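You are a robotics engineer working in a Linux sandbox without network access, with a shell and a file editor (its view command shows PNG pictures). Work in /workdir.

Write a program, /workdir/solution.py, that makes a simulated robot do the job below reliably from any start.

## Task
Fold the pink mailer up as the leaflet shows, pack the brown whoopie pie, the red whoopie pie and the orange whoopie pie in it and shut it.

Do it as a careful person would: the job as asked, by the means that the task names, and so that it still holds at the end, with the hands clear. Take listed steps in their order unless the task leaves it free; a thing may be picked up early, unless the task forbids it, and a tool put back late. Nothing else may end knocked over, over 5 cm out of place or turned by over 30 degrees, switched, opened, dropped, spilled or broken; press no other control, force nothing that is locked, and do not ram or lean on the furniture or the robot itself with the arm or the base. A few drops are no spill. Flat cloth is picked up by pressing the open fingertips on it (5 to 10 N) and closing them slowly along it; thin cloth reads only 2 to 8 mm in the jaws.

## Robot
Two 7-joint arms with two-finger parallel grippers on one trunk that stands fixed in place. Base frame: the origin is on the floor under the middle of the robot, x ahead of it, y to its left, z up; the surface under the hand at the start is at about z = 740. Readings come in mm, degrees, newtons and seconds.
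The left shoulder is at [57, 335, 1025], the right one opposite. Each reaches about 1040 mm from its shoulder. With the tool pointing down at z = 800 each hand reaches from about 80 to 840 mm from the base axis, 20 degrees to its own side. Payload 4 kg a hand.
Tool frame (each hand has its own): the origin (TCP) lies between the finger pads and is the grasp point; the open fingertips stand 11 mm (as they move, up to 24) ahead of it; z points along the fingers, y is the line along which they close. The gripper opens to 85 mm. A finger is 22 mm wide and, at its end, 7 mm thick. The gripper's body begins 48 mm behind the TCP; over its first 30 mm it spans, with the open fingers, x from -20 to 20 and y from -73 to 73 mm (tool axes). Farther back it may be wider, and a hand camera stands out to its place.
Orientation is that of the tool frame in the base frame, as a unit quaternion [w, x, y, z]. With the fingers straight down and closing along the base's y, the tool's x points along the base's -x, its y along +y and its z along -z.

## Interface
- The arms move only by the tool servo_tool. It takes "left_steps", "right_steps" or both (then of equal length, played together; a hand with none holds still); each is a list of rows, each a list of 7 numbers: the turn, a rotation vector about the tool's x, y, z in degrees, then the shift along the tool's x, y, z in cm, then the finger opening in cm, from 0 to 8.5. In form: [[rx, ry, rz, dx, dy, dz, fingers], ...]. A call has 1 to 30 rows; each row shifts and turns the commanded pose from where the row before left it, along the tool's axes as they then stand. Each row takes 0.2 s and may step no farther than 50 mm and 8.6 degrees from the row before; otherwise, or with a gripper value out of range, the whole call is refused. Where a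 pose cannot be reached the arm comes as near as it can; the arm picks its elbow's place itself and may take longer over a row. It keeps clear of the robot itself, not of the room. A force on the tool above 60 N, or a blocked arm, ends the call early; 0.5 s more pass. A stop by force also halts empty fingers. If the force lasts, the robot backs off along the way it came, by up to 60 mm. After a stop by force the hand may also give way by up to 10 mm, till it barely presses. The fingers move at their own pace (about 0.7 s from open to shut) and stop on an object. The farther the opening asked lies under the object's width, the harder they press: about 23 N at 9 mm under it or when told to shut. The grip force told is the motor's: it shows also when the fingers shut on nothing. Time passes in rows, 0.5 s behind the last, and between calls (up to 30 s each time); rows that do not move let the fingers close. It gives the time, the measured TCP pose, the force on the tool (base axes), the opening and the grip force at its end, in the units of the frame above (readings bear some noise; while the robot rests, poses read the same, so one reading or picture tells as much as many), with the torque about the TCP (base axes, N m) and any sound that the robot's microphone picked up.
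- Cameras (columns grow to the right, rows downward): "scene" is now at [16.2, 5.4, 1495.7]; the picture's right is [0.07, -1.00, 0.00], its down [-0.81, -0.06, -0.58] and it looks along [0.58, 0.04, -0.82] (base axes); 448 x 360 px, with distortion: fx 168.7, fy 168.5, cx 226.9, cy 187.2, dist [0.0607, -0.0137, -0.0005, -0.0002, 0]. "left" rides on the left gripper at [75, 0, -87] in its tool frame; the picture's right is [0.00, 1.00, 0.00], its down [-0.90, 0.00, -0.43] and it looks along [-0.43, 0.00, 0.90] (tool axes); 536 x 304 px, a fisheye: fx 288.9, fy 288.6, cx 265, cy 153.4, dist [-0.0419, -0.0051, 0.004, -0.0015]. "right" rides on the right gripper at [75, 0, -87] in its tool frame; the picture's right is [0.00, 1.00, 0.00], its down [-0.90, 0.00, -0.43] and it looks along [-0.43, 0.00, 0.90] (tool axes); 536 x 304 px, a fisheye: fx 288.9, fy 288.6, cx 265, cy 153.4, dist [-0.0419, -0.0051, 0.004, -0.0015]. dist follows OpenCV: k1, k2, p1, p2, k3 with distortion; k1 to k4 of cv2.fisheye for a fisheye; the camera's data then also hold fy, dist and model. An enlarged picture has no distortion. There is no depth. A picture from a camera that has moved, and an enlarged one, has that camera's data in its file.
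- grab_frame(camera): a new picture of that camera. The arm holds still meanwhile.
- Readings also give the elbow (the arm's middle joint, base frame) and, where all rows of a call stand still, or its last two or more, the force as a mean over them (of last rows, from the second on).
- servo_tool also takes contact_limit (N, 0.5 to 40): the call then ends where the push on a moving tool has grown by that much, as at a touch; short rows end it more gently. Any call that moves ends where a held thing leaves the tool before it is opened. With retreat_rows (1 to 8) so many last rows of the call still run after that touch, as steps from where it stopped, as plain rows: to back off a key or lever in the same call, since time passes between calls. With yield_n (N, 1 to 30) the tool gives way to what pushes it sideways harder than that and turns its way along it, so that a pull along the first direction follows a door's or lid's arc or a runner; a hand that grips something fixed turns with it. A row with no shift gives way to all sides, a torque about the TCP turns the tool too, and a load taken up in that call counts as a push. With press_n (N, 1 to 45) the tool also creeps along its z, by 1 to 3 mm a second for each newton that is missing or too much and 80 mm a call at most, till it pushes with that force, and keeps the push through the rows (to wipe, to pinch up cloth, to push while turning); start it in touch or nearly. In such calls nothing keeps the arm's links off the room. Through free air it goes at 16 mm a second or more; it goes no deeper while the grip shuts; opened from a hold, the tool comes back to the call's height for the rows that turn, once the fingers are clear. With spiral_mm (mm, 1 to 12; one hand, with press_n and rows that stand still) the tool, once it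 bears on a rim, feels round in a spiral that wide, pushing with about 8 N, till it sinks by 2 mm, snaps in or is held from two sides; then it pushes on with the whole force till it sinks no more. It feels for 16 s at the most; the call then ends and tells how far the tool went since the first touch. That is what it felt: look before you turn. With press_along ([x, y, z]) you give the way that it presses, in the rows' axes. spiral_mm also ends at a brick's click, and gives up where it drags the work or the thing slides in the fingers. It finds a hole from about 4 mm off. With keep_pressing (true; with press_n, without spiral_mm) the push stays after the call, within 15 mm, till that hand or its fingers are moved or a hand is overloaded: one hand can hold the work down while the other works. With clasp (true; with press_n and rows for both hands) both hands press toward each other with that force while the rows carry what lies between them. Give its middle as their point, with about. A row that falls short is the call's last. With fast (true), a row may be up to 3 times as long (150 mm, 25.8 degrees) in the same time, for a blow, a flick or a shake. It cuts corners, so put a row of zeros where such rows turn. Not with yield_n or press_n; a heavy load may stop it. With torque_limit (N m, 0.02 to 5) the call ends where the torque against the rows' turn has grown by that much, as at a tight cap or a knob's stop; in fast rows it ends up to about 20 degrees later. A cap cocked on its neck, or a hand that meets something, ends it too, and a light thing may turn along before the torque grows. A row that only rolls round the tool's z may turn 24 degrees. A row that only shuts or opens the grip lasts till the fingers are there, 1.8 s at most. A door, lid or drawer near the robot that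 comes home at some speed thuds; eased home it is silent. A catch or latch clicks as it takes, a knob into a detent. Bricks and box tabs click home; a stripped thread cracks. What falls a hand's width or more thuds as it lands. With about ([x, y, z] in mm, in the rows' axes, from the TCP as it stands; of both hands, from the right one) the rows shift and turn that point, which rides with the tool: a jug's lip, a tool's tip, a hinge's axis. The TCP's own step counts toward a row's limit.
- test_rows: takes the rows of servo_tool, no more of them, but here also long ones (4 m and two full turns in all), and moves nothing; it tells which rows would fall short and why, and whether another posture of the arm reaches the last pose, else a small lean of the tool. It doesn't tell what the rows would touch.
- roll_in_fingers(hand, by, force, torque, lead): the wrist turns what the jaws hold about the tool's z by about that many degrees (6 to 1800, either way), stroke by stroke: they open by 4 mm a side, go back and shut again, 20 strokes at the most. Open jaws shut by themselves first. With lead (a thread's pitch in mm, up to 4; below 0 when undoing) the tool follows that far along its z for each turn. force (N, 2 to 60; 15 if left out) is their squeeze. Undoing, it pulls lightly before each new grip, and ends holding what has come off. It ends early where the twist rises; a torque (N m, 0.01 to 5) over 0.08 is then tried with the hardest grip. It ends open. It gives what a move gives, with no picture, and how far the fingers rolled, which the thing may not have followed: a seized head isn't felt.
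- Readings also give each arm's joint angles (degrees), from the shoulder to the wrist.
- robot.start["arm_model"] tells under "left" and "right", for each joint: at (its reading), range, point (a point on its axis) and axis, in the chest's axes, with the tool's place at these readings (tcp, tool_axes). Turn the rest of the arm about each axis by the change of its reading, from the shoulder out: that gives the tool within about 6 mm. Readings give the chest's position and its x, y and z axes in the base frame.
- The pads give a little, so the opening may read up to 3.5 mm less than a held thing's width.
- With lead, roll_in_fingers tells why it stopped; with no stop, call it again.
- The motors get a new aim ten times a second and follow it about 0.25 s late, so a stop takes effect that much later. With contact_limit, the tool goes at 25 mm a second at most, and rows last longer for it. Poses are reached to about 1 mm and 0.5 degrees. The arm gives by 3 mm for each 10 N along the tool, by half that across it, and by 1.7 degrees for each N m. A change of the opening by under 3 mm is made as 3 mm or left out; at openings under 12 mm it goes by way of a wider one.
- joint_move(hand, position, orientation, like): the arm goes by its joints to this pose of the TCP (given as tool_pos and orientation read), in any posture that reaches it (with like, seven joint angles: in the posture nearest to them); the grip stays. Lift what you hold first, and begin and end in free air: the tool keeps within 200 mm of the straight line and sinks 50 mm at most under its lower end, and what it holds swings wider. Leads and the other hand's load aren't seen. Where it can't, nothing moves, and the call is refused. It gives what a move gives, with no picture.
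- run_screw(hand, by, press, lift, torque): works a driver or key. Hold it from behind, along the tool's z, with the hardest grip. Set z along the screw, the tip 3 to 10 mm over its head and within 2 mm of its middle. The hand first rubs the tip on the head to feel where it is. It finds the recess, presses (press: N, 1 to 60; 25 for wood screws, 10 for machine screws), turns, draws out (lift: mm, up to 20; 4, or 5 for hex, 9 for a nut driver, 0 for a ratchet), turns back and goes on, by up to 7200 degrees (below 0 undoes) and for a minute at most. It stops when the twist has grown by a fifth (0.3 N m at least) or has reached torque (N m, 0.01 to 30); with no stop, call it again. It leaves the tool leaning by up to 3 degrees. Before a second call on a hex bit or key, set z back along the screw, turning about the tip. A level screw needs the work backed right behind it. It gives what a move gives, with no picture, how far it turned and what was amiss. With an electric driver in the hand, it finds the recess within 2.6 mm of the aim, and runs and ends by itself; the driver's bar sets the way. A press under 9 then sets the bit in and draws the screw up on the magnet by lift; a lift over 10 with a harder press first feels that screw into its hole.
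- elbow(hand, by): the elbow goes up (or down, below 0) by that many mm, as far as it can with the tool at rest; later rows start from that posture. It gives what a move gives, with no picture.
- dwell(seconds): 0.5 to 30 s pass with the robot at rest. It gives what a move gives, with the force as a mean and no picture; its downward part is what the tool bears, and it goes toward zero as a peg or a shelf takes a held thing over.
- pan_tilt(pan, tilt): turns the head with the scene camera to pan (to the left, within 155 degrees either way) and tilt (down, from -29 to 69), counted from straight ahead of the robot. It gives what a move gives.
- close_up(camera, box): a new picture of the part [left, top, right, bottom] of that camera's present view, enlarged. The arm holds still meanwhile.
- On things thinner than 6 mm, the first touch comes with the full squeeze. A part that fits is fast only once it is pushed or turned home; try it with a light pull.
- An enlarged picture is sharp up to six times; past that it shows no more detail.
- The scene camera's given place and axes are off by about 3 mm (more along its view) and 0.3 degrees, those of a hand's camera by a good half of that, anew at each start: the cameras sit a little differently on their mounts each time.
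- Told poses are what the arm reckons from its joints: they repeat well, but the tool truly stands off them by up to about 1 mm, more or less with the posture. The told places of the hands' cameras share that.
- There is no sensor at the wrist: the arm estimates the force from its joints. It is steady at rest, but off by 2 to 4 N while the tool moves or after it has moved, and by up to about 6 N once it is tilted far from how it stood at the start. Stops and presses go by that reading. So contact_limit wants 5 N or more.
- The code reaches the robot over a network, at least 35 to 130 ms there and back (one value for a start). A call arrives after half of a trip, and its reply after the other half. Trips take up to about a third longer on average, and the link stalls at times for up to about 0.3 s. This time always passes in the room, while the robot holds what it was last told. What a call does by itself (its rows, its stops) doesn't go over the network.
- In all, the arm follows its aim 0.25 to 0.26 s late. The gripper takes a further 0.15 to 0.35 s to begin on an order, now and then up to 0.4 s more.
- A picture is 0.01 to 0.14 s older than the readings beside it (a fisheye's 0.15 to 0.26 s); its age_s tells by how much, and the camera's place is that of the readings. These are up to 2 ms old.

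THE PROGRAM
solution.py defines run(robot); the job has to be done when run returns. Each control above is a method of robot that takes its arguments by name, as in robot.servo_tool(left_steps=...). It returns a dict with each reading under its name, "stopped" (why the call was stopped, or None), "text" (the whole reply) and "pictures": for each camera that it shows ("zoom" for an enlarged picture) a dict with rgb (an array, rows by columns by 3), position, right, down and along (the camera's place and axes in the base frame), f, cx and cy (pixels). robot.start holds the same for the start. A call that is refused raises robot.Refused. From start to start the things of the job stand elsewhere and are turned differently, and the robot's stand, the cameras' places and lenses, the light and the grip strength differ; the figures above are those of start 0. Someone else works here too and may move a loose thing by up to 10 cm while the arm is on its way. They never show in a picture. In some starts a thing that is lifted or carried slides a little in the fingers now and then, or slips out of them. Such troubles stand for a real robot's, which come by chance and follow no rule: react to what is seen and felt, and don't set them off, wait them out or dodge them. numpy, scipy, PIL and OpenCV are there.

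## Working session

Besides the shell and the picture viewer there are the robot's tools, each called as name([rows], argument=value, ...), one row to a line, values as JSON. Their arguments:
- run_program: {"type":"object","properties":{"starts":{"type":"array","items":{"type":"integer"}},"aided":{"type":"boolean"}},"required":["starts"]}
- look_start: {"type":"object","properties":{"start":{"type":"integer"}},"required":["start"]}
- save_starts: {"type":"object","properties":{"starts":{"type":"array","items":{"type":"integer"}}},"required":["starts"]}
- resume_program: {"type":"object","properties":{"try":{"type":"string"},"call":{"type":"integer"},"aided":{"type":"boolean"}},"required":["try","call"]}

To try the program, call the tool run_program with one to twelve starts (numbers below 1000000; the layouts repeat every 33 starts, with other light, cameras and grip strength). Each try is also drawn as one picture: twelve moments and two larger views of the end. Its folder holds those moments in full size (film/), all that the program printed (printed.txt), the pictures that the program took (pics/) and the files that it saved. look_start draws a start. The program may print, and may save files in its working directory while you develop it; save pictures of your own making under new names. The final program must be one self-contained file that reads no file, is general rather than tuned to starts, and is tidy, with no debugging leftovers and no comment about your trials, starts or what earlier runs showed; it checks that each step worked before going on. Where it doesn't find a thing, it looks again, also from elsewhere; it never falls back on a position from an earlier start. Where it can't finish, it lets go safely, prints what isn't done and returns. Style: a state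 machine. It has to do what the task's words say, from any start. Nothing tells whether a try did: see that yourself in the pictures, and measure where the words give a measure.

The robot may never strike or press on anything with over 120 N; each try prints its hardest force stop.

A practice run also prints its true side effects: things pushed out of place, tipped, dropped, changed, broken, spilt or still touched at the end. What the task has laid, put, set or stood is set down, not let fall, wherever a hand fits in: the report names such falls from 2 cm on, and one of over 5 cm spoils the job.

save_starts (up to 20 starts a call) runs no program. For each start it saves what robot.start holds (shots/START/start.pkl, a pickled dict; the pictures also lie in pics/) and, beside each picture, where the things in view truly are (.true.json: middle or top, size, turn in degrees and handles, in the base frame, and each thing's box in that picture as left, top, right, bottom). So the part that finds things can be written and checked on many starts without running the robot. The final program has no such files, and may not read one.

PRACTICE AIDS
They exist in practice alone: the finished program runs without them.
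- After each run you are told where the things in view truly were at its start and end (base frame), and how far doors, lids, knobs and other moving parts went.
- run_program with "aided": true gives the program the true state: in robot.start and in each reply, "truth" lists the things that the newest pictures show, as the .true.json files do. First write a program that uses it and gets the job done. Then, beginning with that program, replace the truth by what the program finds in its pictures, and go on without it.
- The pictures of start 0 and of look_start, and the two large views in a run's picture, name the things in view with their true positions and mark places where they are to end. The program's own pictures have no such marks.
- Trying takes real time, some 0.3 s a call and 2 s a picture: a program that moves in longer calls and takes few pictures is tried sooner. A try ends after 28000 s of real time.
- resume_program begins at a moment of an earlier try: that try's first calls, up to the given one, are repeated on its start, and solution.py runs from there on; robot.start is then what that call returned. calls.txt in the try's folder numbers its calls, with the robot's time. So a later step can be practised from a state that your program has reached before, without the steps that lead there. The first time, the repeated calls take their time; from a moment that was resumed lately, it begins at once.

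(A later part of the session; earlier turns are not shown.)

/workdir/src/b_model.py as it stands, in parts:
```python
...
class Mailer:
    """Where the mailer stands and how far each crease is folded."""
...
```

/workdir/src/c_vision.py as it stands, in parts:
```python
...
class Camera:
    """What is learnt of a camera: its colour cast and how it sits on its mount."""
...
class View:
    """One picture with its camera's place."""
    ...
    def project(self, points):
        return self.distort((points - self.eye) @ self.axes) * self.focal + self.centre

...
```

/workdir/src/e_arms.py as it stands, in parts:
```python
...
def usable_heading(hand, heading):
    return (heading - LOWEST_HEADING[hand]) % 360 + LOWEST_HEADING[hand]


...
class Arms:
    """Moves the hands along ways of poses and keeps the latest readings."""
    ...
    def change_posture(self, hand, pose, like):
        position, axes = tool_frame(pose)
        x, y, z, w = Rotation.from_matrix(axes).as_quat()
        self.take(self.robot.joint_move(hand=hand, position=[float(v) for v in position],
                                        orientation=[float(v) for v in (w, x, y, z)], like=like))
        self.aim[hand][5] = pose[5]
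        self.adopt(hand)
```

```bash
cd /workdir && cat dev/s1.py; cat dev/clear.py
```

```text
R,L='right','left'
def cage(b,turn,goal,diag):
    b.look(); b.box(); c0=b.c.copy(); y0=b.yaw
    def at(m,z): return {h:[b.P(h,[SG[h]*(154+m),SG[h]*diag*(64+m),z],(0,0),180)] for h in H}
    b.go(**at(12,70),free=True); b.go(**at(12,10))
    b.go(**at(12,0),step=4)
    b.go(**at(1,0),step=4,tag='in')
    way={h:[] for h in H}; n=int(max(abs(turn)/4,np.linalg.norm(V(*goal,740)-c0)/12,1))
    for k in range(1,n+1):
        b.set(c0+(V(*goal,740)-c0)*k/n,y0+turn*k/n)
        for h in H: way[h]+=at(1,0)[h]
    b.go(**way,tag='moved')
    b.go(**{h:at(6,0)[h]+at(12,70)[h] for h in H},free=True)
    b.see('want %s %.1f'%(goal,y0+turn)); b.box()
def preload(b,h,at,N):
    b.go(**{h:[at(9,45)]},free=True); b.go(**{h:[at(9,8)]}); b.go(**{h:[at(9,-1.8),at(5,-1.8)]},step=4)
    n=at(1,0)[:3]-at(0,0)[:3]; f0=b.last[h+'_contact_force']@n; d=5
    while d>-20:
        f=b.last[h+'_contact_force']@n
        if f>N-.7: break
        d-=np.clip((N-f)/1.4,1,4); b.go(**{h:[at(d,-1.8)]},step=2)
    print('preload',h,'d %.1f f0 %.1f f %.1f'%(d,f0,f),b.tip(h))
    return d
def wall(b,h,s,X,th,r,lean,spin):
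    n=V(0,-s*sin(th),cos(th))
    return b.touch(h,V(X,s*(51.5+r*cos(th)),1.5+r*sin(th))-1.5*n,n,lean,spin)
def wall_angle(b,h,s,lean,spin,th):
    t=b.tip(h); y=s*t[1]-51.5; z=t[2]-1.5
    return np.degrees(np.arctan2(z,y)+np.arcsin((1.5+b.support(h,V(0,-s*sin(th),cos(th)),lean,spin))/np.hypot(y,z)))
def overfold(b,h,s,X,lean,spin,out,goal=156):
    th=goal
    b.go(**{h:[wall(b,h,s,X,a,47,lean,spin) for a in np.linspace(100,goal,6)]},step=10)
    for _ in range(6):
        a=wall_angle(b,h,s,lean,spin,goal); print('  overfold %.1f'%a,b.F(h))
        if a>goal-1 or np.linalg.norm(b.F(h))>40: break
        th+=min(6,(goal-a)*1.4); b.go(**{h:[wall(b,h,s,X,th,47,lean,spin)]},step=3)
    b.see('over'); b.wait(8)
    b.go(**{h:[wall(b,h,s,X,a,47,l,spin) for a,l in zip(np.linspace(goal,65,6),np.linspace(lean,out,6))]},step=15)
def back(b):
    ln=(78,0); sp=180; hl=(-20,-52)
    b.go(left=[b.P(L,[-30,-95,70],hl,90)],right=[b.P(R,[130,230,80],ln,sp)],free=True)
    b.go(left=[b.P(L,[-30,-95,14],hl,90)],right=[b.P(R,[115,222,48],ln,sp)])
    b.go(left=[b.P(L,[-30,-95,-12],hl,90)],step=3,tag='seesaw'); b.see(); b.joints()
    b.go(right=[b.P(R,[64,222,48],ln,sp)],step=15,tag='under')
    b.go(left=[b.P(L,[-30,-95,15],hl,90)],step=4)
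    b.hold(L,(0,-18),hl,90,N=30,high=40); b.see('held'); b.box()
    def arc(th,r,X,ln,off): return b.P(R,[X,51.5+r*cos(th)+off*sin(th),1.5+r*sin(th)-off*cos(th)],ln,sp)
    b.go(right=[arc(th,r,X,l,12) for th,r,X,l in ((25,177,64,ln),(40,177,64,ln),(55,177,64,(70,5)),(70,170,60,(60,10)),(85,165,55,(50,20)),(92,120,35,(30,25)))],step=15); b.see('92')
    b.go(right=[wall(b,R,1,0,90,47,(0,28),180)],step=15,tag='down'); b.see('down')
    overfold(b,R,1,0,(0,20),180,(15,35))
    b.go(left=[b.up(L,40)],right=[b.up(R,0)+[20,0,0,0,0,0,0]],free=True)
    b.go(right=[b.P(R,[200,100,120],(30,10),180),b.P(R,[200,15,120],(45,-5),0)],left=[b.P(L,[0,-130,80],(-18,-34),0)],free=True)
    b.see('free'); b.box()
def front(b,held=False):
    if not held: b.hold(R,(80,22),(45,-5),0,N=30,high=70)
    b.see('held'); b.box()
    X=45; l0=V(-18,-34); l1=V(-18,-18)
    b.go(left=[b.P(L,[X,-140,30],l0,0),b.P(L,[X,-122,-20],l0,0),b.P(L,[X,-109,-20],l0,0)],tag='below')
    b.go(left=[wall(b,L,-1,X,a,48,l0+(l1-l0)*np.clip((a-45)/45,0,1),0) for a in range(0,91,10)],step=6,tag='up'); b.see('90'); b.box()
    overfold(b,L,-1,X,l1,0,l1)
    b.go(left=[b.P(L,[X,-100,45],l1,0)],right=[b.up(R,90)],free=True); b.see('front done'); b.box()
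def shove(b,d):
    b.go(left=[b.P(L,[0,-80,15],(0,0),0,85)],right=[b.P(R,[220,0,150],(30,0),0)])
    b.go(left=[b.P(L,[0,-66+d,15],(0,0),0,85)],step=8)
    b.go(left=[b.P(L,[0,-90+d,15],(0,0),0,85),b.P(L,[-100,-90+d,130],(-30,-15),0,0)],free=True)
    b.see('shoved',(0,20+d,30)); b.box()
def brace(b,o):
    g=SG[o]
    b.hold(o,(g*28,7),(g*11,-11),-40,N=25,high=110); b.see('held'); b.box()
def ears(b,h):
    o=OTH[h]; g=SG[h]
    b.go(**{h:[b.P(h,[g*200,0,120],(g*50,0),90)]})
    brace(b,o)
    for s,ln,sp in ((-1,(g*50,0),90),(1,(g*50,-8),90)):
        def at(a):
            n=V(-g*sin(a),s*cos(a),0); r=np.interp(a,(100,140),(32,39))
            return b.touch(h,V(g*(100+r*cos(a)),s*(r*sin(a)-51.5),17)-1.5*n,n,ln,sp)
        b.go(**{h:[b.P(h,[g*205,-s*100,70],ln,sp),b.P(h,[g*180,-s*125,35],ln,sp),b.P(h,[g*135,-s*122,17],ln,sp)]},free=True)
        b.go(**{h:[b.P(h,[g*128,-s*95,17],ln,sp)]+[at(a) for a in (*range(-15,121,15),135,145,155)]},step=8,tag='ear'); b.see('over'); b.wait(6)
        b.go(**{h:[at(a) for a in (120,95,70)]+[b.P(h,[g*150,-s*20,25],ln,sp),b.P(h,[g*190,-s*20,70],ln,sp)]},step=15); b.see('rest')
def lift(b,h):
    g=SG[h]; E=121.4; see=lambda t:b.see(t,(g*120,0,30),150)
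    def at(th,r,l=0): return b.P(h,[g*(103.3+r*cos(th)+1.5*sin(th)+11*cos(l)),np.interp(th,(20,50),(28,0)),r*sin(th)-.3-11*sin(l)],(g*l,0),90)
    b.go(**{h:[at(12,E+14)]},free=True)
    for last in (0,1):
        b.go(**{h:[at(3,E+8)]}); b.go(**{h:[at(0,E+5)]},step=3); b.go(**{h:[at(0,E-5)]},step=2,tag='pre')
        if not last: b.go(**{h:[at(7,E-5),at(7,E+12)]},step=3)
    b.go(**{h:[at(4,116),at(9,116,20),at(15,114,38),at(22,106,45)]},step=3,turn=4,tag='lift'); see('22')
    b.go(**{h:[at(30,95,45),at(40,85,45),at(55,66,45)]},step=6,tag='lift'); see('55')
    b.go(**{h:[at(70,52,45),at(80,48,45),at(90,48,45)]},step=6,tag='lift'); see('90')
    b.wait(5)
    def over(f):
        n=V(-g*cos(f),0,-sin(f))
        return b.touch(h,V(g*(103.3-38*sin(f)),0,59.5+38*cos(f)+4*sin(f))-1.5*n,n,(g*np.interp(f,(0,60),(45,25)),0),90)
    b.go(**{h:[over(f) for f in range(0,46,15)]},step=6,tag='over'); see('45')
    b.go(**{h:[over(f) for f in range(55,86,10)]},step=6,tag='over'); see('85'); b.wait(6)
    b.go(**{h:[over(f) for f in range(70,-1,-20)]+[b.P(h,[g*215,0,80],(g*45,0),90)]},step=15); see('rest')
def roll(b,h):
    g=SG[h]; Y=3; see=lambda t:b.see(t,(g*90,0,30),130)
    def jaw(x,z,l,w,ly=None): return b.P(h,[g*(x-w/2*cos(l)),Y,z+w/2*sin(l)],(g*l,-12*(1-l/50)),0,w)
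    b.go(**{h:[jaw(225,55,50,0),jaw(225,50,50,48)]},free=True)
    b.go(**{h:[jaw(200,36,50,48),jaw(160,38,50,48)]},step=10,tag='in'); see('in')
    b.go(**{h:[jaw(130,46,50,48),jaw(104.8,47,50,48)]},step=5,tag='up'); see('up')
    b.go(**{h:[jaw(104.8,46,22,45)]},turn=4,tag='turn'); see('turn')
    b.go(**{h:[jaw(104.8,46,0,42)]},turn=4,tag='turn'); see('flat')
    b.go(**{h:[jaw(104.8,33,0,39),jaw(104.8,22,0,33)]},step=3,tag='down'); see('down')
    b.go(**{h:[jaw(104.8,20,0,w) for w in (29,25,21,17,17)]},tag='close'); see('close')
    b.go(**{h:[jaw(104.8,20,0,w) for w in (13,13,10,10)]+[b.P(h,[g*100,Y,20],(0,-12),0,0)]*4},tag='shut'); see('shut')
def seat(b,h):
    g=SG[h]; l=(0,-12)
    b.go(**{h:[b.up(h,0,22)]*2},tag='open'); b.see('open',(g*90,0,30),130)
    b.go(**{h:[b.P(h,[g*100,3,85],l,0,22),b.P(h,[g*98,3,85],l,0,0),b.P(h,[g*98,3,70],l,0,0)]})
    b.go(**{h:[b.P(h,[g*98,3,57],l,0,0)]},step=3,tag='press'); b.go(**{h:[b.up(h,40)]}); b.see('seated',(g*90,0,30),130)
def pack(b,name,X,Y,to=None):
    name+=' whoopie pie'; l=(0,-12); P=lambda x,y,z,w:b.P(L,[x,y,z],l,0,w)
    p=b.L(V(*b.T[name]['centre']))
    b.go(left=[P(p[0],p[1]-15,95,70)],free=True); b.look('left'); p=b.L(V(*b.T[name]['centre']))
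    b.go(left=[P(p[0],p[1],55,70)]); b.go(left=[P(p[0],p[1],23,70)],step=12)
    b.go(left=[P(p[0],p[1],23,48)]*6,tag='grip')
    b.go(left=[P(p[0],p[1],40,48)],step=8,tag='lift')
    b.go(left=[P(p[0],p[1],90,48),P(-170,min(p[1],0),90,48),P(X,Y-15,90,48),P(X,Y,50,48)],step=30,tag='over')
    b.go(left=[P(X,Y,16.3,48)],step=7,tag='down')
    b.go(left=[P(X,Y,16.3,56)]*4); b.go(left=[P(X,Y-6,50,56)],step=12)
    if to:
        g=np.sign(to)
        b.go(left=[P(0,Y-6,50,0),P(X-g*44,Y-6,50,0),P(X-g*44,Y,14,0)],step=15)
        b.go(left=[P(to-g*38.5,Y,14,0),P(to-g*44,Y,14,0)],step=6)
    b.go(left=[P(b.tip(L)[0],Y-18,95,0)],free=True); b.look('left'); print(name,b.L(b.T[name]['centre']),b.T[name]['tilt']); b.box()
EX=V(1,0,0)
def lidf(e): return V(0,52.5,59.7),V(0,-cos(e),sin(e)),V(0,-sin(e),-cos(e))
def rim(b,h,p,lean,spin,N=20,z=59.5):
    b.go(**{h:[b.P(h,[*p,z+35],lean,spin)]},free=True)
    b.go(**{h:[b.P(h,[*p,z+9],lean,spin)]})
    b.go(**{h:[b.P(h,[*p,z-8],lean,spin)]},contact_limit=6,step=4)
    b.go(**{h:[b.cmd[h]]*6},press_n=N,keep_pressing=True,press_along=b.down(h),tag='hold')
def wing(b,h,e=111):
    g=SG[h]; o,d,n=lidf(e); back=g*EX*sin(60)+d*cos(60); x=-g*EX*cos(60)+d*sin(60); see=lambda t:b.see(t,(g*80,60,100),130)
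    def at(X,N,w): return b.Q(h,o+g*X*EX+50*d+(N-w/2)*n-11*x,back,x,w)
    def arc(a,r=42): return at(92+r*cos(a)+1.5*sin(a),r*sin(a)-1.5*cos(a)-6.5,np.interp(a,(50,90),(0,44)))
    b.go(**{h:[at(190,-35,0)+[0,0,30,0,0,0,0]]},free=True); b.go(**{h:[at(128,-30,0)]},step=20)
    b.go(**{h:[arc(a,np.interp(a,(0,60),(34,42))) for a in range(0,46,15)]},step=6,tag='45'); see('45')
    b.go(**{h:[arc(a) for a in range(55,91,7)]},step=4,tag='90'); see('90')
    b.go(**{h:[at(76,35,40),at(56,28,32)]},step=4,tag='in'); see('in')
    b.go(**{h:[at(56,w-1.5,w) for w in (27,22,18,18,18,18)]},tag='pinch'); see('pinch'); b.wait(7)
    b.go(**{h:[at(56,30,36),at(80,35,44),at(135,35,44)]},step=8); b.go(**{h:[at(190,20,0)+[0,0,30,0,0,0,0]]},free=True); see('rest')
def flap(b,X=10):
    see=lambda t:b.see(t,(0,60,110),150)
    def at(e,f,w,s=12):
        o,d,_=lidf(e); _,u,_=lidf(e-f); return b.Q(R,o+X*EX+99.3*d+s*u,u,-EX,w)
    b.go(right=[at(113,23,70,75)],free=True); b.go(right=[at(113,23,70)],step=15)
    b.go(right=[at(113,23,0)]*5,tag='pinch'); see('pinch')
    b.go(right=[at(113+30*k,23+95*k,0) for k in np.linspace(0,1,9)],turn=5,tag='bend'); see('bend'); b.wait(7)
    b.go(right=[at(143-32*k,118-48*k,0) for k in np.linspace(0,1,5)],turn=5,tag='back')
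    b.go(right=[at(111,70,40)]*3); b.go(right=[at(111,70,40,75)],step=15,free=True); see('rest')
def curl(b,X=25,e=111,f0=62):
    see=lambda t:b.see(t,(0,60,110),150)
    o,d,n=lidf(e); c=o+X*EX+99.3*d; ax=lidf(100); u,m=ax[1],ax[2]
    def at(f,r,w):
        _,t,k=lidf(e-f); return b.Q(R,c+r*t-1.5*k-w/2*m,u,-EX,w)
    def dn(s,w,ee=100):
        o,d,n=lidf(ee); return b.Q(R,o+X*EX+(99.3-s)*d+(w/2-2)*n,d,-EX,w)
    b.go(right=[at(f0-25,70,46)],free=True); b.go(right=[at(f0-15,42,46)],step=15)
    b.go(right=[at(f,42,46) for f in range(f0,101,10)],step=5,tag='90'); see('90')
    b.go(right=[dn(15,44),dn(38,34)],step=5,tag='in'); see('in')
    b.go(right=[dn(38,w) for w in (28,22,16,12,12,12)],tag='12'); see('12')
    b.go(right=[dn(38,w) for w in (6,6,6,6,6,6)],tag='6'); see('6'); b.wait(5)
def corner(b,X,e,f,su,sl):
    o,d,n=lidf(e); _,t,k=lidf(e-f); c=o+X*EX+99.3*d
    U=c-su*d-1.5*n; D=c+sl*t-1.5*k; y=U-D; w=np.linalg.norm(y)
    return b.Q(R,(U+D)/2,np.cross(EX,y/w),-EX,w),U
def shut(b,X=25):
    see=lambda t:b.see(t,(0,0,80),150)
    b.go(left=[b.up(L,40),b.P(L,[-200,-50,150],(-20,-5),0)],free=True)
    b.go(right=[corner(b,X,e,175,38,38)[0] for e in range(95,49,-5)],turn=5,tag='50'); see('50')
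    b.go(right=[corner(b,X,e,f,s,s)[0] for e,f,s in ((45,165,36),(40,152,33),(35,140,30))],step=4,tag='35'); see('35')
    b.go(right=[corner(b,X,e,f,s,s)[0] for e,f,s in ((30,128,27),(24,120,25))],step=4,tag='24'); see('24')
    def top(e,l,w):
        U=corner(b,X,e,120,25,25)[1]; return b.P(R,U-w/2*V(0,cos(l),sin(l)),(0,-l),90,w)
    b.go(right=[top(23,25,38),top(22,5,50)],turn=4,tag='turn'); see('turn')
    for e in (12,6,3,0,-2,-4): b.go(right=[top(e,5,50)],step=4,tag='e%d'%e); see('press')
    b.go(right=[b.up(R,60)],step=10,free=True); see('off'); b.wait(10); see('later')
def lidf(e): return V(0,51,59.7),V(0,-cos(e),sin(e)),V(0,-sin(e),-cos(e))
def shut2(b,X=25):
    see=lambda t:b.see(t,(0,0,80),150)
    def top(e,u,gap=0):
        o,d,n=lidf(e); return b.touch(L,o-62*EX+u*d-(1.5+gap)*n,n,(-30,0),90)
    def guard(e,f,s,w,back=0,el=50):
        o,d,n=lidf(e); _,t,k=lidf(e-f); _,u,m=lidf(el)
        return b.Q(R,o+X*EX+99.3*d+s*t-1.5*k-w/2*m+back*u,u,-EX,w)
    b.go(left=[top(53,85,25)+[0,0,30,0,0,0,0]],free=True); b.go(left=[top(53,85,8)])
    b.go(left=[top(48,85),top(45,85)],right=[guard(48,168,37,14),guard(45,160,36,26)],step=3,tag='45'); see('45')
    way=((40,150,34,36),(34,140,31,40),(28,130,28,40))
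    b.go(left=[top(e,85-(45-e)*.3) for e,*_ in way],right=[guard(*w) for w in way],step=4,tag='28'); see('28')
    b.go(left=[top(21,78)],right=[guard(21,125,25,40)],step=4,tag='21'); see('21')
    b.go(right=[guard(21,125,25,40,70)],step=12,free=True); see('away')
    for e in (12,6,3,0,-2,-4): b.go(left=[top(e,77)],step=3,tag='e%d'%e); see('press')
    b.go(left=[b.up(L,60)],step=10,free=True); see('off'); b.wait(10); see('later')
def preset(b,X=10):
    see=lambda t:b.see(t,(0,0,80),150)
    def top(e,u,gap=0):
        o,d,n=lidf(e); l=(0,0); return b.touch(R,o+X*EX+u*d-(1.5+gap)*n,n,l,180)
    b.go(right=[top(111,88,22)+[0,0,50,0,0,0,0]],free=True); b.go(right=[top(111,88,20)])
    b.go(right=[top(e,np.interp(e,(50,110),(66,85))) for e in range(110,49,-10)],step=7,tag='50'); see('50')
    b.go(left=[b.up(L,8)],step=4); b.go(left=[b.up(L,10)+[0,80,0,0,0,0,0]],free=True); see('let')
    b.go(right=[top(e,64) for e in range(40,9,-10)],step=6,tag='10'); see('10'); b.wait(7)
    b.go(right=[top(e,64) for e in range(20,51,10)],step=8); b.go(right=[b.up(R,30)],free=True); see('rest'); b.box()
def tuck(b,e0=41,f0=62):
    see=lambda t:b.see(t,(0,0,80),150)
    def at(e,f,gap=0,s=27):
        o,d,_=lidf(e); _,t,k=lidf(e-f); return b.touch(L,o+99.3*d+s*t-(1.5+gap)*k,k,(0,-25),0)
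    st=lambda y,z:b.P(R,[0,y,z],(0,12),180,85)
    b.go(right=[st(85,110)],left=[at(e0,f0,50)],free=True); b.go(right=[st(72,50)],left=[at(e0,f0,10)]); b.go(right=[st(62,50)],step=4,tag='stop')
    b.go(left=[at(e0+(35-e0)*k,f0+(108-f0)*k) for k in np.linspace(0,1,6)],step=5,tag='108'); see('108')
    b.go(left=[at(30,112),at(20,110)],step=5,tag='in'); see('in')
    b.go(left=[at(20,110,25)],step=5,free=True); see('let')
    def top(e,u,gap=0):
        o,d,n=lidf(e); return b.touch(L,o+u*d-(1.5+gap)*n,n,(-10,-5),0)
    b.go(left=[b.up(L,60),top(22,85,15)],right=[st(85,50),st(100,130)],free=True)
    for e in (10,3,0,-2): b.go(left=[top(e,85)],step=4,tag='e%d'%e); see('press')
    b.wait(6)
    b.go(left=[b.up(L,20)],step=4,free=True); b.go(left=[b.up(L,60)+[0,150,0,0,0,0,0]]); see('off'); b.wait(20); see('later')
def shut3(b,X=-10):
    see=lambda t:b.see(t,(0,0,80),150)
    def at(e,f,gap=0,s=33):
        o,d,_=lidf(e); _,t,k=lidf(e-f); l=(np.interp(e-f,(-80,-10),(0,-15)),np.interp(e-f,(-80,-10,50),(-40,-15,-12)))
        return b.touch(L,o+X*EX+99.3*d+s*t-(1.5+gap)*k,k,l,90)
    st=lambda y,z:b.P(R,[X,y,z],(0,12),180,85)
    b.go(left=[at(108,61,15)+[0,0,40,0,0,0,0]],free=True); b.go(left=[at(108,61,12)],step=15)
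    b.go(left=[at(e,f) for e,f in ((108,61),(95,63),(82,66),(70,69),(58,74))],step=8,tag='58'); see('58')
    b.go(right=[st(100,150)],free=True); b.go(right=[st(75,50)]); b.go(right=[st(63.5,50)],step=4,tag='stop'); see('stop')
    b.go(left=[at(48,88),at(42,98)],step=5,tag='98'); see('98')
    b.go(left=[at(38,105),at(35,113)],step=4,tag='113'); see('113')
    b.go(left=[at(29,113),at(23,111)],step=4,tag='in'); see('in'); b.wait(3)
    b.go(left=[at(22,104,3),at(22,104,25)],step=4,free=True); see('let')
    def top(e,u,gap=0):
        o,d,n=lidf(e); return b.touch(L,o+u*d-(1.5+gap)*n,n,(-10,-5),90)
    b.go(left=[b.up(L,60),top(25,85,15)],right=[st(85,50),st(100,130)],free=True)
    for e in (10,3,0,-2,-4): b.go(left=[top(e,85)],step=4,tag='e%d'%e); see('press')
    b.wait(8)
    b.go(left=[b.up(L,20)],step=4,free=True); b.go(left=[b.up(L,60)+[0,150,0,0,0,0,0]]); see('off'); b.wait(20); see('later')
def shut3(b,X=-10):
    see=lambda t:b.see(t,(0,0,80),150)
    def lean(e,f): return (np.interp(e-f,(-30,30),(0,-15)),np.interp(e-f,(-10,50),(-5,-12)))
    def pre(e,f,s,gap=0):
        o,d,_=lidf(e); _,t,k=lidf(e-f); p=o+X*EX+99.3*d+s*t-(1.5+gap)*k
        if e-f>lean(e,f)[1]: return b.touch(L,p,k,lean(e,f),0)
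        return b.P(L,p+[0,0,gap],lean(e,f),0)
    def at(e,f,gap=0,s=28):
        o,d,_=lidf(e); _,t,k=lidf(e-f); l=(0,np.interp(e-f,(-80,-10),(-40,-20)))
        return b.touch(L,o+X*EX+99.3*d+s*t-(1.5+gap)*k,k,l,0)+[0,0,0,0,0,0,0]
    def at(e,f,gap=0,s=26):
        o,d,_=lidf(e); _,t,k=lidf(e-f); l=np.interp(e-f,(-80,-10),(35,5))
        return b.P(L,o+X*EX+99.3*d+s*t-(1.5+gap)*k+11*V(0,-cos(l),-sin(l)),(0,-l),0)
    st=lambda y,z:b.P(R,[X,y,z],(0,12),180,85)
    b.go(left=[pre(108,61,24,15)+[0,0,40,0,0,0,0]],free=True); b.go(left=[pre(108,61,24,12)],step=15)
    b.go(left=[pre(*w) for w in ((108,61,24),(95,65,20),(82,69,12),(70,70,5),(58,66,2))],step=8,tag='58'); see('58')
    b.go(left=[pre(e,62,0) for e in (45,33,21,9)],step=8,tag='9'); see('9'); b.wait(7)
    b.go(left=[pre(e,62,0) for e in (21,33,45,52)],step=10); see('rest'); b.box()
    b.go(left=[at(42,62,25)],right=[st(100,150)],free=True); b.go(right=[st(75,50)]); b.go(right=[st(63.5,50)],step=4,tag='stop'); see('stop')
    b.go(left=[at(42,62,3),at(40,80),at(37,98)],step=5,tag='98'); see('98')
    b.go(left=[at(36,105),at(34,113)],step=4,tag='113'); see('113')
    b.go(left=[at(28,113),at(21,111)],step=4,tag='in'); see('in')
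    b.go(left=[at(21,104,3),at(21,104,25)],step=4,free=True); see('let')
    def top(e,u,gap=0):
        o,d,n=lidf(e); return b.touch(L,o+u*d-(1.5+gap)*n,n,(-10,-5),0)
    b.go(left=[b.up(L,60),top(25,80,15)],right=[st(85,50),st(100,130)],free=True)
    for e in (10,3,0,-2,-4): b.go(left=[top(e,80)],step=4,tag='e%d'%e); see('press')
    b.wait(8)
    b.go(left=[b.up(L,20)],step=4,free=True); b.go(left=[b.up(L,60)+[0,150,0,0,0,0,0]]); see('off'); b.wait(20); see('later')
def preset(b,X=0):
    see=lambda t:b.see(t,(0,0,80),150)
    def top(e,gap=0):
        o,d,n=lidf(e); return b.touch(R,o+X*EX+np.interp(e,(9,45,110),(64,72,84))*d-(1.5+gap)*n,n,(0,0),180)
    st=lambda y,z:b.P(L,[X,y,z],(-8,-40),0,85)
    b.go(right=[top(111,22)+[0,0,50,0,0,0,0]],left=[st(-100,70)],free=True); b.go(right=[top(111,20)],left=[st(-75,25)])
    b.go(left=[st(-62,25)],step=4,tag='stop')
    b.go(right=[top(e) for e in range(110,34,-15)],step=8,tag='35'); see('35')
    b.go(left=[st(-110,30)],step=15,free=True); see('let')
    b.go(right=[top(e) for e in (22,9)],step=6,tag='9'); see('9'); b.wait(7)
    b.go(right=[top(e) for e in (20,35,50,58)],step=10); b.go(right=[b.up(R,30)],free=True); see('rest'); b.box()
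def tuck(b,X=0,f0=62):
    see=lambda t:b.see(t,(0,0,80),150)
    def at(e,f,gap=0,s=27):
        o,d,_=lidf(e); _,t,k=lidf(e-f); l=np.interp(e-f,(-80,0),(35,12))
        return b.P(L,o+X*EX+99.3*d+s*t-(1.5+gap)*k+11*V(0,-cos(l),-sin(l)),(0,-l),0)
    st=lambda y,z:b.P(R,[X,y,z],(0,12),180,85)
    b.go(left=[b.P(L,[X,-130,170],(0,-20),0),at(62,f0)],right=[st(100,150)],free=True); b.go(right=[st(75,50)]); b.go(right=[st(63.5,50)],step=4,tag='stop'); see('stop')
    b.go(left=[at(50,f0),at(39,f0),at(38,80),at(37,98)],step=5,tag='98'); see('98')
    b.go(left=[at(36,105),at(34,114)],step=4,tag='113'); see('113')
    b.go(left=[at(27,114),at(20,111)],step=4,tag='in'); see('in')
    b.go(left=[at(20,104,3),at(20,104,25)],step=4,free=True); see('let')
    def top(e,u,gap=0):
        o,d,n=lidf(e); return b.touch(L,o+u*d-(1.5+gap)*n,n,(-10,-5),0)
    b.go(left=[b.up(L,70),top(30,80,15)],right=[st(85,50),st(100,130)],free=True)
    for e in (10,3,0,-2,-4): b.go(left=[top(e,80)],step=4,tag='e%d'%e); see('press')
    b.wait(8)
    b.go(left=[b.up(L,20)],step=4,free=True); b.go(left=[b.up(L,60)+[0,150,0,0,0,0,0]]); see('off'); b.wait(20); see('later')
import numpy as np, cv2
from scipy.spatial.transform import Rotation as Rot
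from scipy.spatial import cKDTree
def V(*a): return np.array(a,float)
def tip(w): return np.sqrt(57.5**2-(w/2-5.7)**2)-33.2
def rz(a): return Rot.from_euler('z',a,degrees=True).as_matrix()
def swing(l): return Rot.from_rotvec([-l[1],l[0],0],degrees=True).as_matrix()
def sin(a): return np.sin(np.radians(a))
def cos(a): return np.cos(np.radians(a))
def rect(x0,x1,y0,y1): return [(x0,y0),(x1,y0),(x1,y1),(x0,y1)]
PAN={'base':(None,None,None,rect(-103.3,103.3,-51.5,51.5)),
 'F':('base',(0,-51.5),(0,-1),rect(-100,100,-109.3,-51.5)),
 'B':('base',(0,51.5),(0,1),rect(-100,100,51.5,109.7)),
 'Lid':('B',(0,109.7),(0,1),rect(-93,93,109.7,209)),
 'Tuck':('Lid',(0,209),(0,1),[(-87.5,209),(87.5,209),(87.5,243),(82,255),(70,260.5),(-70,260.5),(-82,255),(-87.5,243)])}
for n,g in (('R',1),('L',-1)):
    m=lambda P:[(g*x,y) for x,y in P]
    PAN[n+'o']=('base',(g*103.3,0),(g,0),m(rect(103.3,161.3,-53,53)))
    PAN[n+'t']=(n+'o',(g*161.3,0),(g,0),m(rect(161.3,168,-49,49)))
    PAN[n+'i']=(n+'t',(g*168,0),(g,0),m([(168,-49),(224.7,-46),(224.7,-9),(227,-9),(227,9),(224.7,9),(224.7,46),(168,49)]))
    for e,p,s in (('fe','F',-1),('be','B',1)):
        PAN[n+e]=(p,(g*100,0),(g,0),m([(100,s*55),(147.5,s*55),(147.5,s*92),(122,s*107.5),(100,s*107.5)]))
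    PAN[n+'w']=('Lid',(g*92,0),(g,0),m([(92,112),(110,116),(126,126),(137,140),(141,153),(141,185),(92,203)]))
def poses(A):
    T={}
    for k,(par,p,d,_) in PAN.items():
        if par is None: T[k]=(np.eye(3),np.zeros(3)); continue
        R=Rot.from_rotvec(V(d[1],-d[0],0)*A.get(k,0),degrees=True).as_matrix(); c=V(*p,1.5); R0,t0=T[par]
        T[k]=(R0@R,R0@(c-R@c)+t0)
    return T
def boxpts(lo,hi,s=2.5):
    ax=[np.linspace(a,b,max(2,int(abs(b-a)/s)+1)) for a,b in zip(lo,hi)]
    G=np.stack(np.meshgrid(*ax,indexing='ij'),-1); m=np.ones(G.shape[:3],bool); m[1:-1,1:-1,1:-1]=False
    return G[m]
def link(a,b,r,hx):
    a,b=V(*a),V(*b); L=np.linalg.norm(b-a); u=(b-a)/L; n=V(-u[1],u[0]); P=boxpts((-hx,-r*.7,-r),(hx,L+r*.7,r),3)
    return np.c_[P[:,0],a+P[:,1:2]*u+P[:,2:3]*n]
_h={}
def hand(w):
    if w in _h: return _h[w]
    t=tip(w); o={}; a=np.arcsin((w/2-5.7)/57.5)-np.arcsin(-5.7/57.5)
    d=V(25,20); kn=V(30.6,-81)+V(d[0]*np.cos(a)+d[1]*np.sin(a),-d[0]*np.sin(a)+d[1]*np.cos(a))
    for s,n in ((1,'+'),(-1,'-')):
        f=V(1,s,1)
        o['pad'+n]=np.r_[boxpts((-11,w/2,t-37),(11,w/2+6.5,t),2),boxpts((-7.5,w/2+6,t-37),(7.5,w/2+13,t-5),2)]*f
        o['foll'+n]=link((w/2+7,t-43),(w/2+25,t-47),6,13.5)*f
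        o['coup'+n]=np.r_[link((w/2+25,t-47),kn,6,8),link(kn,(30.6,-81),6,6)]*f
        o['knuck'+n]=link((w/2+7,t-43),(12.7,t-43-(t+33.2)),6,19.5)*f
    th=np.linspace(0,2*np.pi,60); 
    o['body']=np.r_[boxpts((-12,-43,-101),(12,43,-68),4),np.concatenate([np.c_[r*np.cos(th),r*np.sin(th),np.full(60,z)] for r,z in [(15,-101),(27,-101)]+[(38,z) for z in range(-101,-330,-6)]])]
    o['side']=boxpts((-53,-16,-119),(-29,16,-83),3)
    o['cam']=boxpts((-13,-14,-26),(13,14,0),3)@Rot.from_euler('y',-25.5,degrees=True).as_matrix().T+V(75,0,-87)
    o['white']=boxpts((37,-48,-166),(82,48,-141),4)
    _h[w]=o; return o
def place(h,p,lean=(0,0),spin=0,w=0):
    R=swing(lean)@rz(-90-(1 if h=='right' else -1)*spin)@np.diag([1.,-1,-1]); t=V(*p)-R[:,2]*tip(w)
    return {k:v@R.T+t for k,v in hand(w).items()}
def pdist(P,poly):
    poly=np.array(poly,float); a=poly; e=np.roll(poly,-1,0)-a; D=P[:,None,:2]-a
    u=np.clip((D*e).sum(-1)/(e*e).sum(-1),0,1); d=np.linalg.norm(D-u[...,None]*e,axis=-1).min(1)
    y=P[:,1:2]; c=((a[:,1]>y)!=(a[:,1]+e[:,1]>y))&(P[:,:1]<a[:,0]+(y-a[:,1])*e[:,0]/(e[:,1]+1e-12))
    d=np.where(c.sum(1)%2==1,0,d); z=abs(P[:,2]-1.5)-1.5
    return np.where(d>0,np.hypot(d,np.maximum(z,0)),z)
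def clear(H,A,lim=8,other=None,table=True):
    T=poses(A); out=[]; names=np.concatenate([[k]*len(v) for k,v in H.items()]); P=np.concatenate(list(H.values()))
    for k,(R,t) in T.items():
        Q=(P-t)@R; m=abs(Q[:,2])<lim+4
        if m.any():
            d=pdist(Q[m],PAN[k][3]); i=d.argmin()
            if d[i]<lim:
                out.append('%s:%s'%(k,','.join('%s %.1f'%(n,d[names[m]==n].min()) for n in sorted(set(names[m][d<lim])))))
    if table and P[:,2].min()<lim: out.append('table:%s %.1f'%(names[P[:,2].argmin()],P[:,2].min()))
    if other:
        d,_=cKDTree(np.concatenate(list(other.values()))).query(P); out.append('hands:%s %.0f'%(names[d.argmin()],d.min()))
    return ' | '.join(out)
def draw(Hs,A,s=1.4,extra=()):
    T=poses(A); ims=[]
    for ax,org in (((0,1),(230,250)),((0,2),(230,330)),((1,2),(230,330))):
        im=np.full((int(400*s),int(460*s),3),255,np.uint8); f=lambda P:np.c_[(P[:,ax[0]]+org[0])*s,(org[1]-P[:,ax[1]])*s].round().astype(np.int32)
        for H,col in zip(Hs,((120,120,255),(60,170,60),(200,200,0))):
            for v in H.values(): 
                o=im.copy(); cv2.fillConvexPoly(o,cv2.convexHull(f(v)),col); im=cv2.addWeighted(im,.6,o,.4,0)
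        for k,(R,t) in T.items():
            P=np.array(PAN[k][3],float); cv2.polylines(im,[f(np.c_[P,np.full(len(P),1.5)]@R.T+t)],True,(200,0,100),1,cv2.LINE_AA)
        for P in extra: cv2.polylines(im,[cv2.convexHull(f(P))],True,(120,60,0),1,cv2.LINE_AA)
        ims.append(im)
    return np.hstack(ims)
def save(ims):
    from PIL import Image
    Image.fromarray(np.vstack(ims)).save('/workdir/view/a.png')
def mind(H,A,skip=('base',)):
    T=poses(A); P=np.concatenate(list(H.values())); best=(30,'')
    for k,(R,t) in T.items():
        if k in skip: continue
        Q=(P-t)@R; m=abs(Q[:,2])<25
        if m.any(): best=min(best,(float(pdist(Q[m][::2],PAN[k][3]).min()),k))
    return best
def handd(H,O): return float(cKDTree(np.concatenate(list(O.values()))[::3]).query(np.concatenate(list(H.values()))[::3])[0].min())
```

View /workdir/start0/pics/000_scene.png

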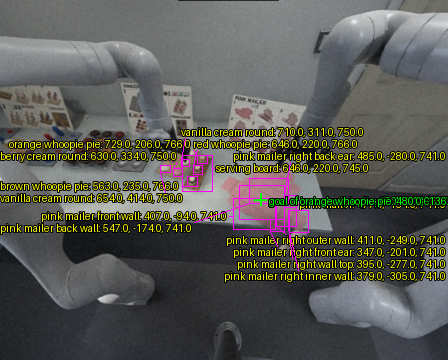

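```bash
cd /workdir && cat > dev/build.sh <<'EOF'
#!/bin/bash
# build.sh        -> final solution.py ; build.sh exp.py -> final code + harness + experiment
cd /workdir
if [ -z "$1" ]; then cat src/[a-z]_*.py > solution.py; else cat src/[a-z]_*.py dev/harness.py "$@" > solution.py; fi
python3 -m py_compile solution.py && wc -l solution.py
EOF
chmod +x dev/build.sh
cat > dev/harness.py <<'EOF'


# ---- dev harness ----
import builtins, traceback, pickle, json
np.set_printoptions(precision=1,suppress=True,linewidth=200)
_log=open('log.txt','w')
def log(*a):
    _log.write(' '.join(str(x) for x in a)+'\n'); _log.flush()
def print(*a): log('PRINT',*a); builtins.print(*a)
TN={'front wall':'front','back wall':'back','lid':'lid','tuck flap':'flap'}
for _h in HANDS: TN.update({_h+' outer wall':_h+' outer',_h+' wall top':_h+' top',_h+' inner wall':_h+' inner',_h+' front ear':_h+' front ear',_h+' back ear':_h+' back ear',_h+' lid wing':_h+' wing'})
def short(n): return ''.join(w[0] for w in n.split()).capitalize() if ' ' in n else n
class Spy:
    def __init__(s,robot):
        s.r=robot; s.start=robot.start; s.Refused=robot.Refused; s.n=0; s.T={}; s.seen=[]; s.t=0; s.take(robot.start)
    def take(s,r):
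        s.t=r.get('t',s.t)
        if r.get('pictures'):
            s.seen=[]
            for t in r.get('truth') or []:
                k=t['name'].replace('pink mailer','').strip() or 'box'; k=TN.get(k,k); s.T[k]=t; s.seen.append(k)
        return r
    def __getattr__(s,name):
        def call(**k):
            r=s.take(getattr(s.r,name)(**k)); s.n+=1
            extra=[l for l in r.get('text','').split('\n') if l.startswith(('heard','stopped')) or 'reach' in l]
            if extra and not ('contact_limit' in k and r['stopped']): log('   call',s.n,name,extra)
            return r
        return call
    def truth(s):
        if 'box' not in s.T: return None
        t=s.T['box']; ys=[]
        for k in ('front','back','left outer','right outer'):
            if k in s.seen:
                a=s.T[k]['axis']; ys.append((np.degrees(np.arctan2(a[1],a[0]))-t['yaw']+45)%90-45)
        return Mailer(*t['centre'][:2],t['yaw']+(np.clip(np.mean(ys),-.5,.5) if ys else 0),740,{k:s.T[k]['now'] if k in s.T else 0 for k in PATTERN.names[1:]})
EOF
cat > dev/x1.py <<'EOF'
def run(robot):
    r=Spy(robot); A=Arms(r)
    for h in HANDS:
        A.change_posture(h,vec(350,-SIDE[h]*420,1000,0,0,usable_heading(h,SIDE[h]*90),0),[-50,20,-55,100,18,75,70])
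        log(h,A.reading[h+'_joint angles'],A.reading[h+'_elbow'],A.reading['t'],A.aim[h])
    r.pan_tilt(pan=-3,tilt=54)
    v=View(r.grab_frame(camera='scene')['pictures']['scene'],Camera('scene'))
    px=v.project(np.array([(x,y,740) for x in (270,1000) for y in (-560,420)]))
    box=[int(x) for x in (*px.min(0),*px.max(0))]; log(box)
    r.close_up(camera='scene',box=box)
    pickle.dump(r.T,open('T.pkl','wb'))
EOF
dev/build.sh dev/x1.py
```

```text
1017 solution.py
```

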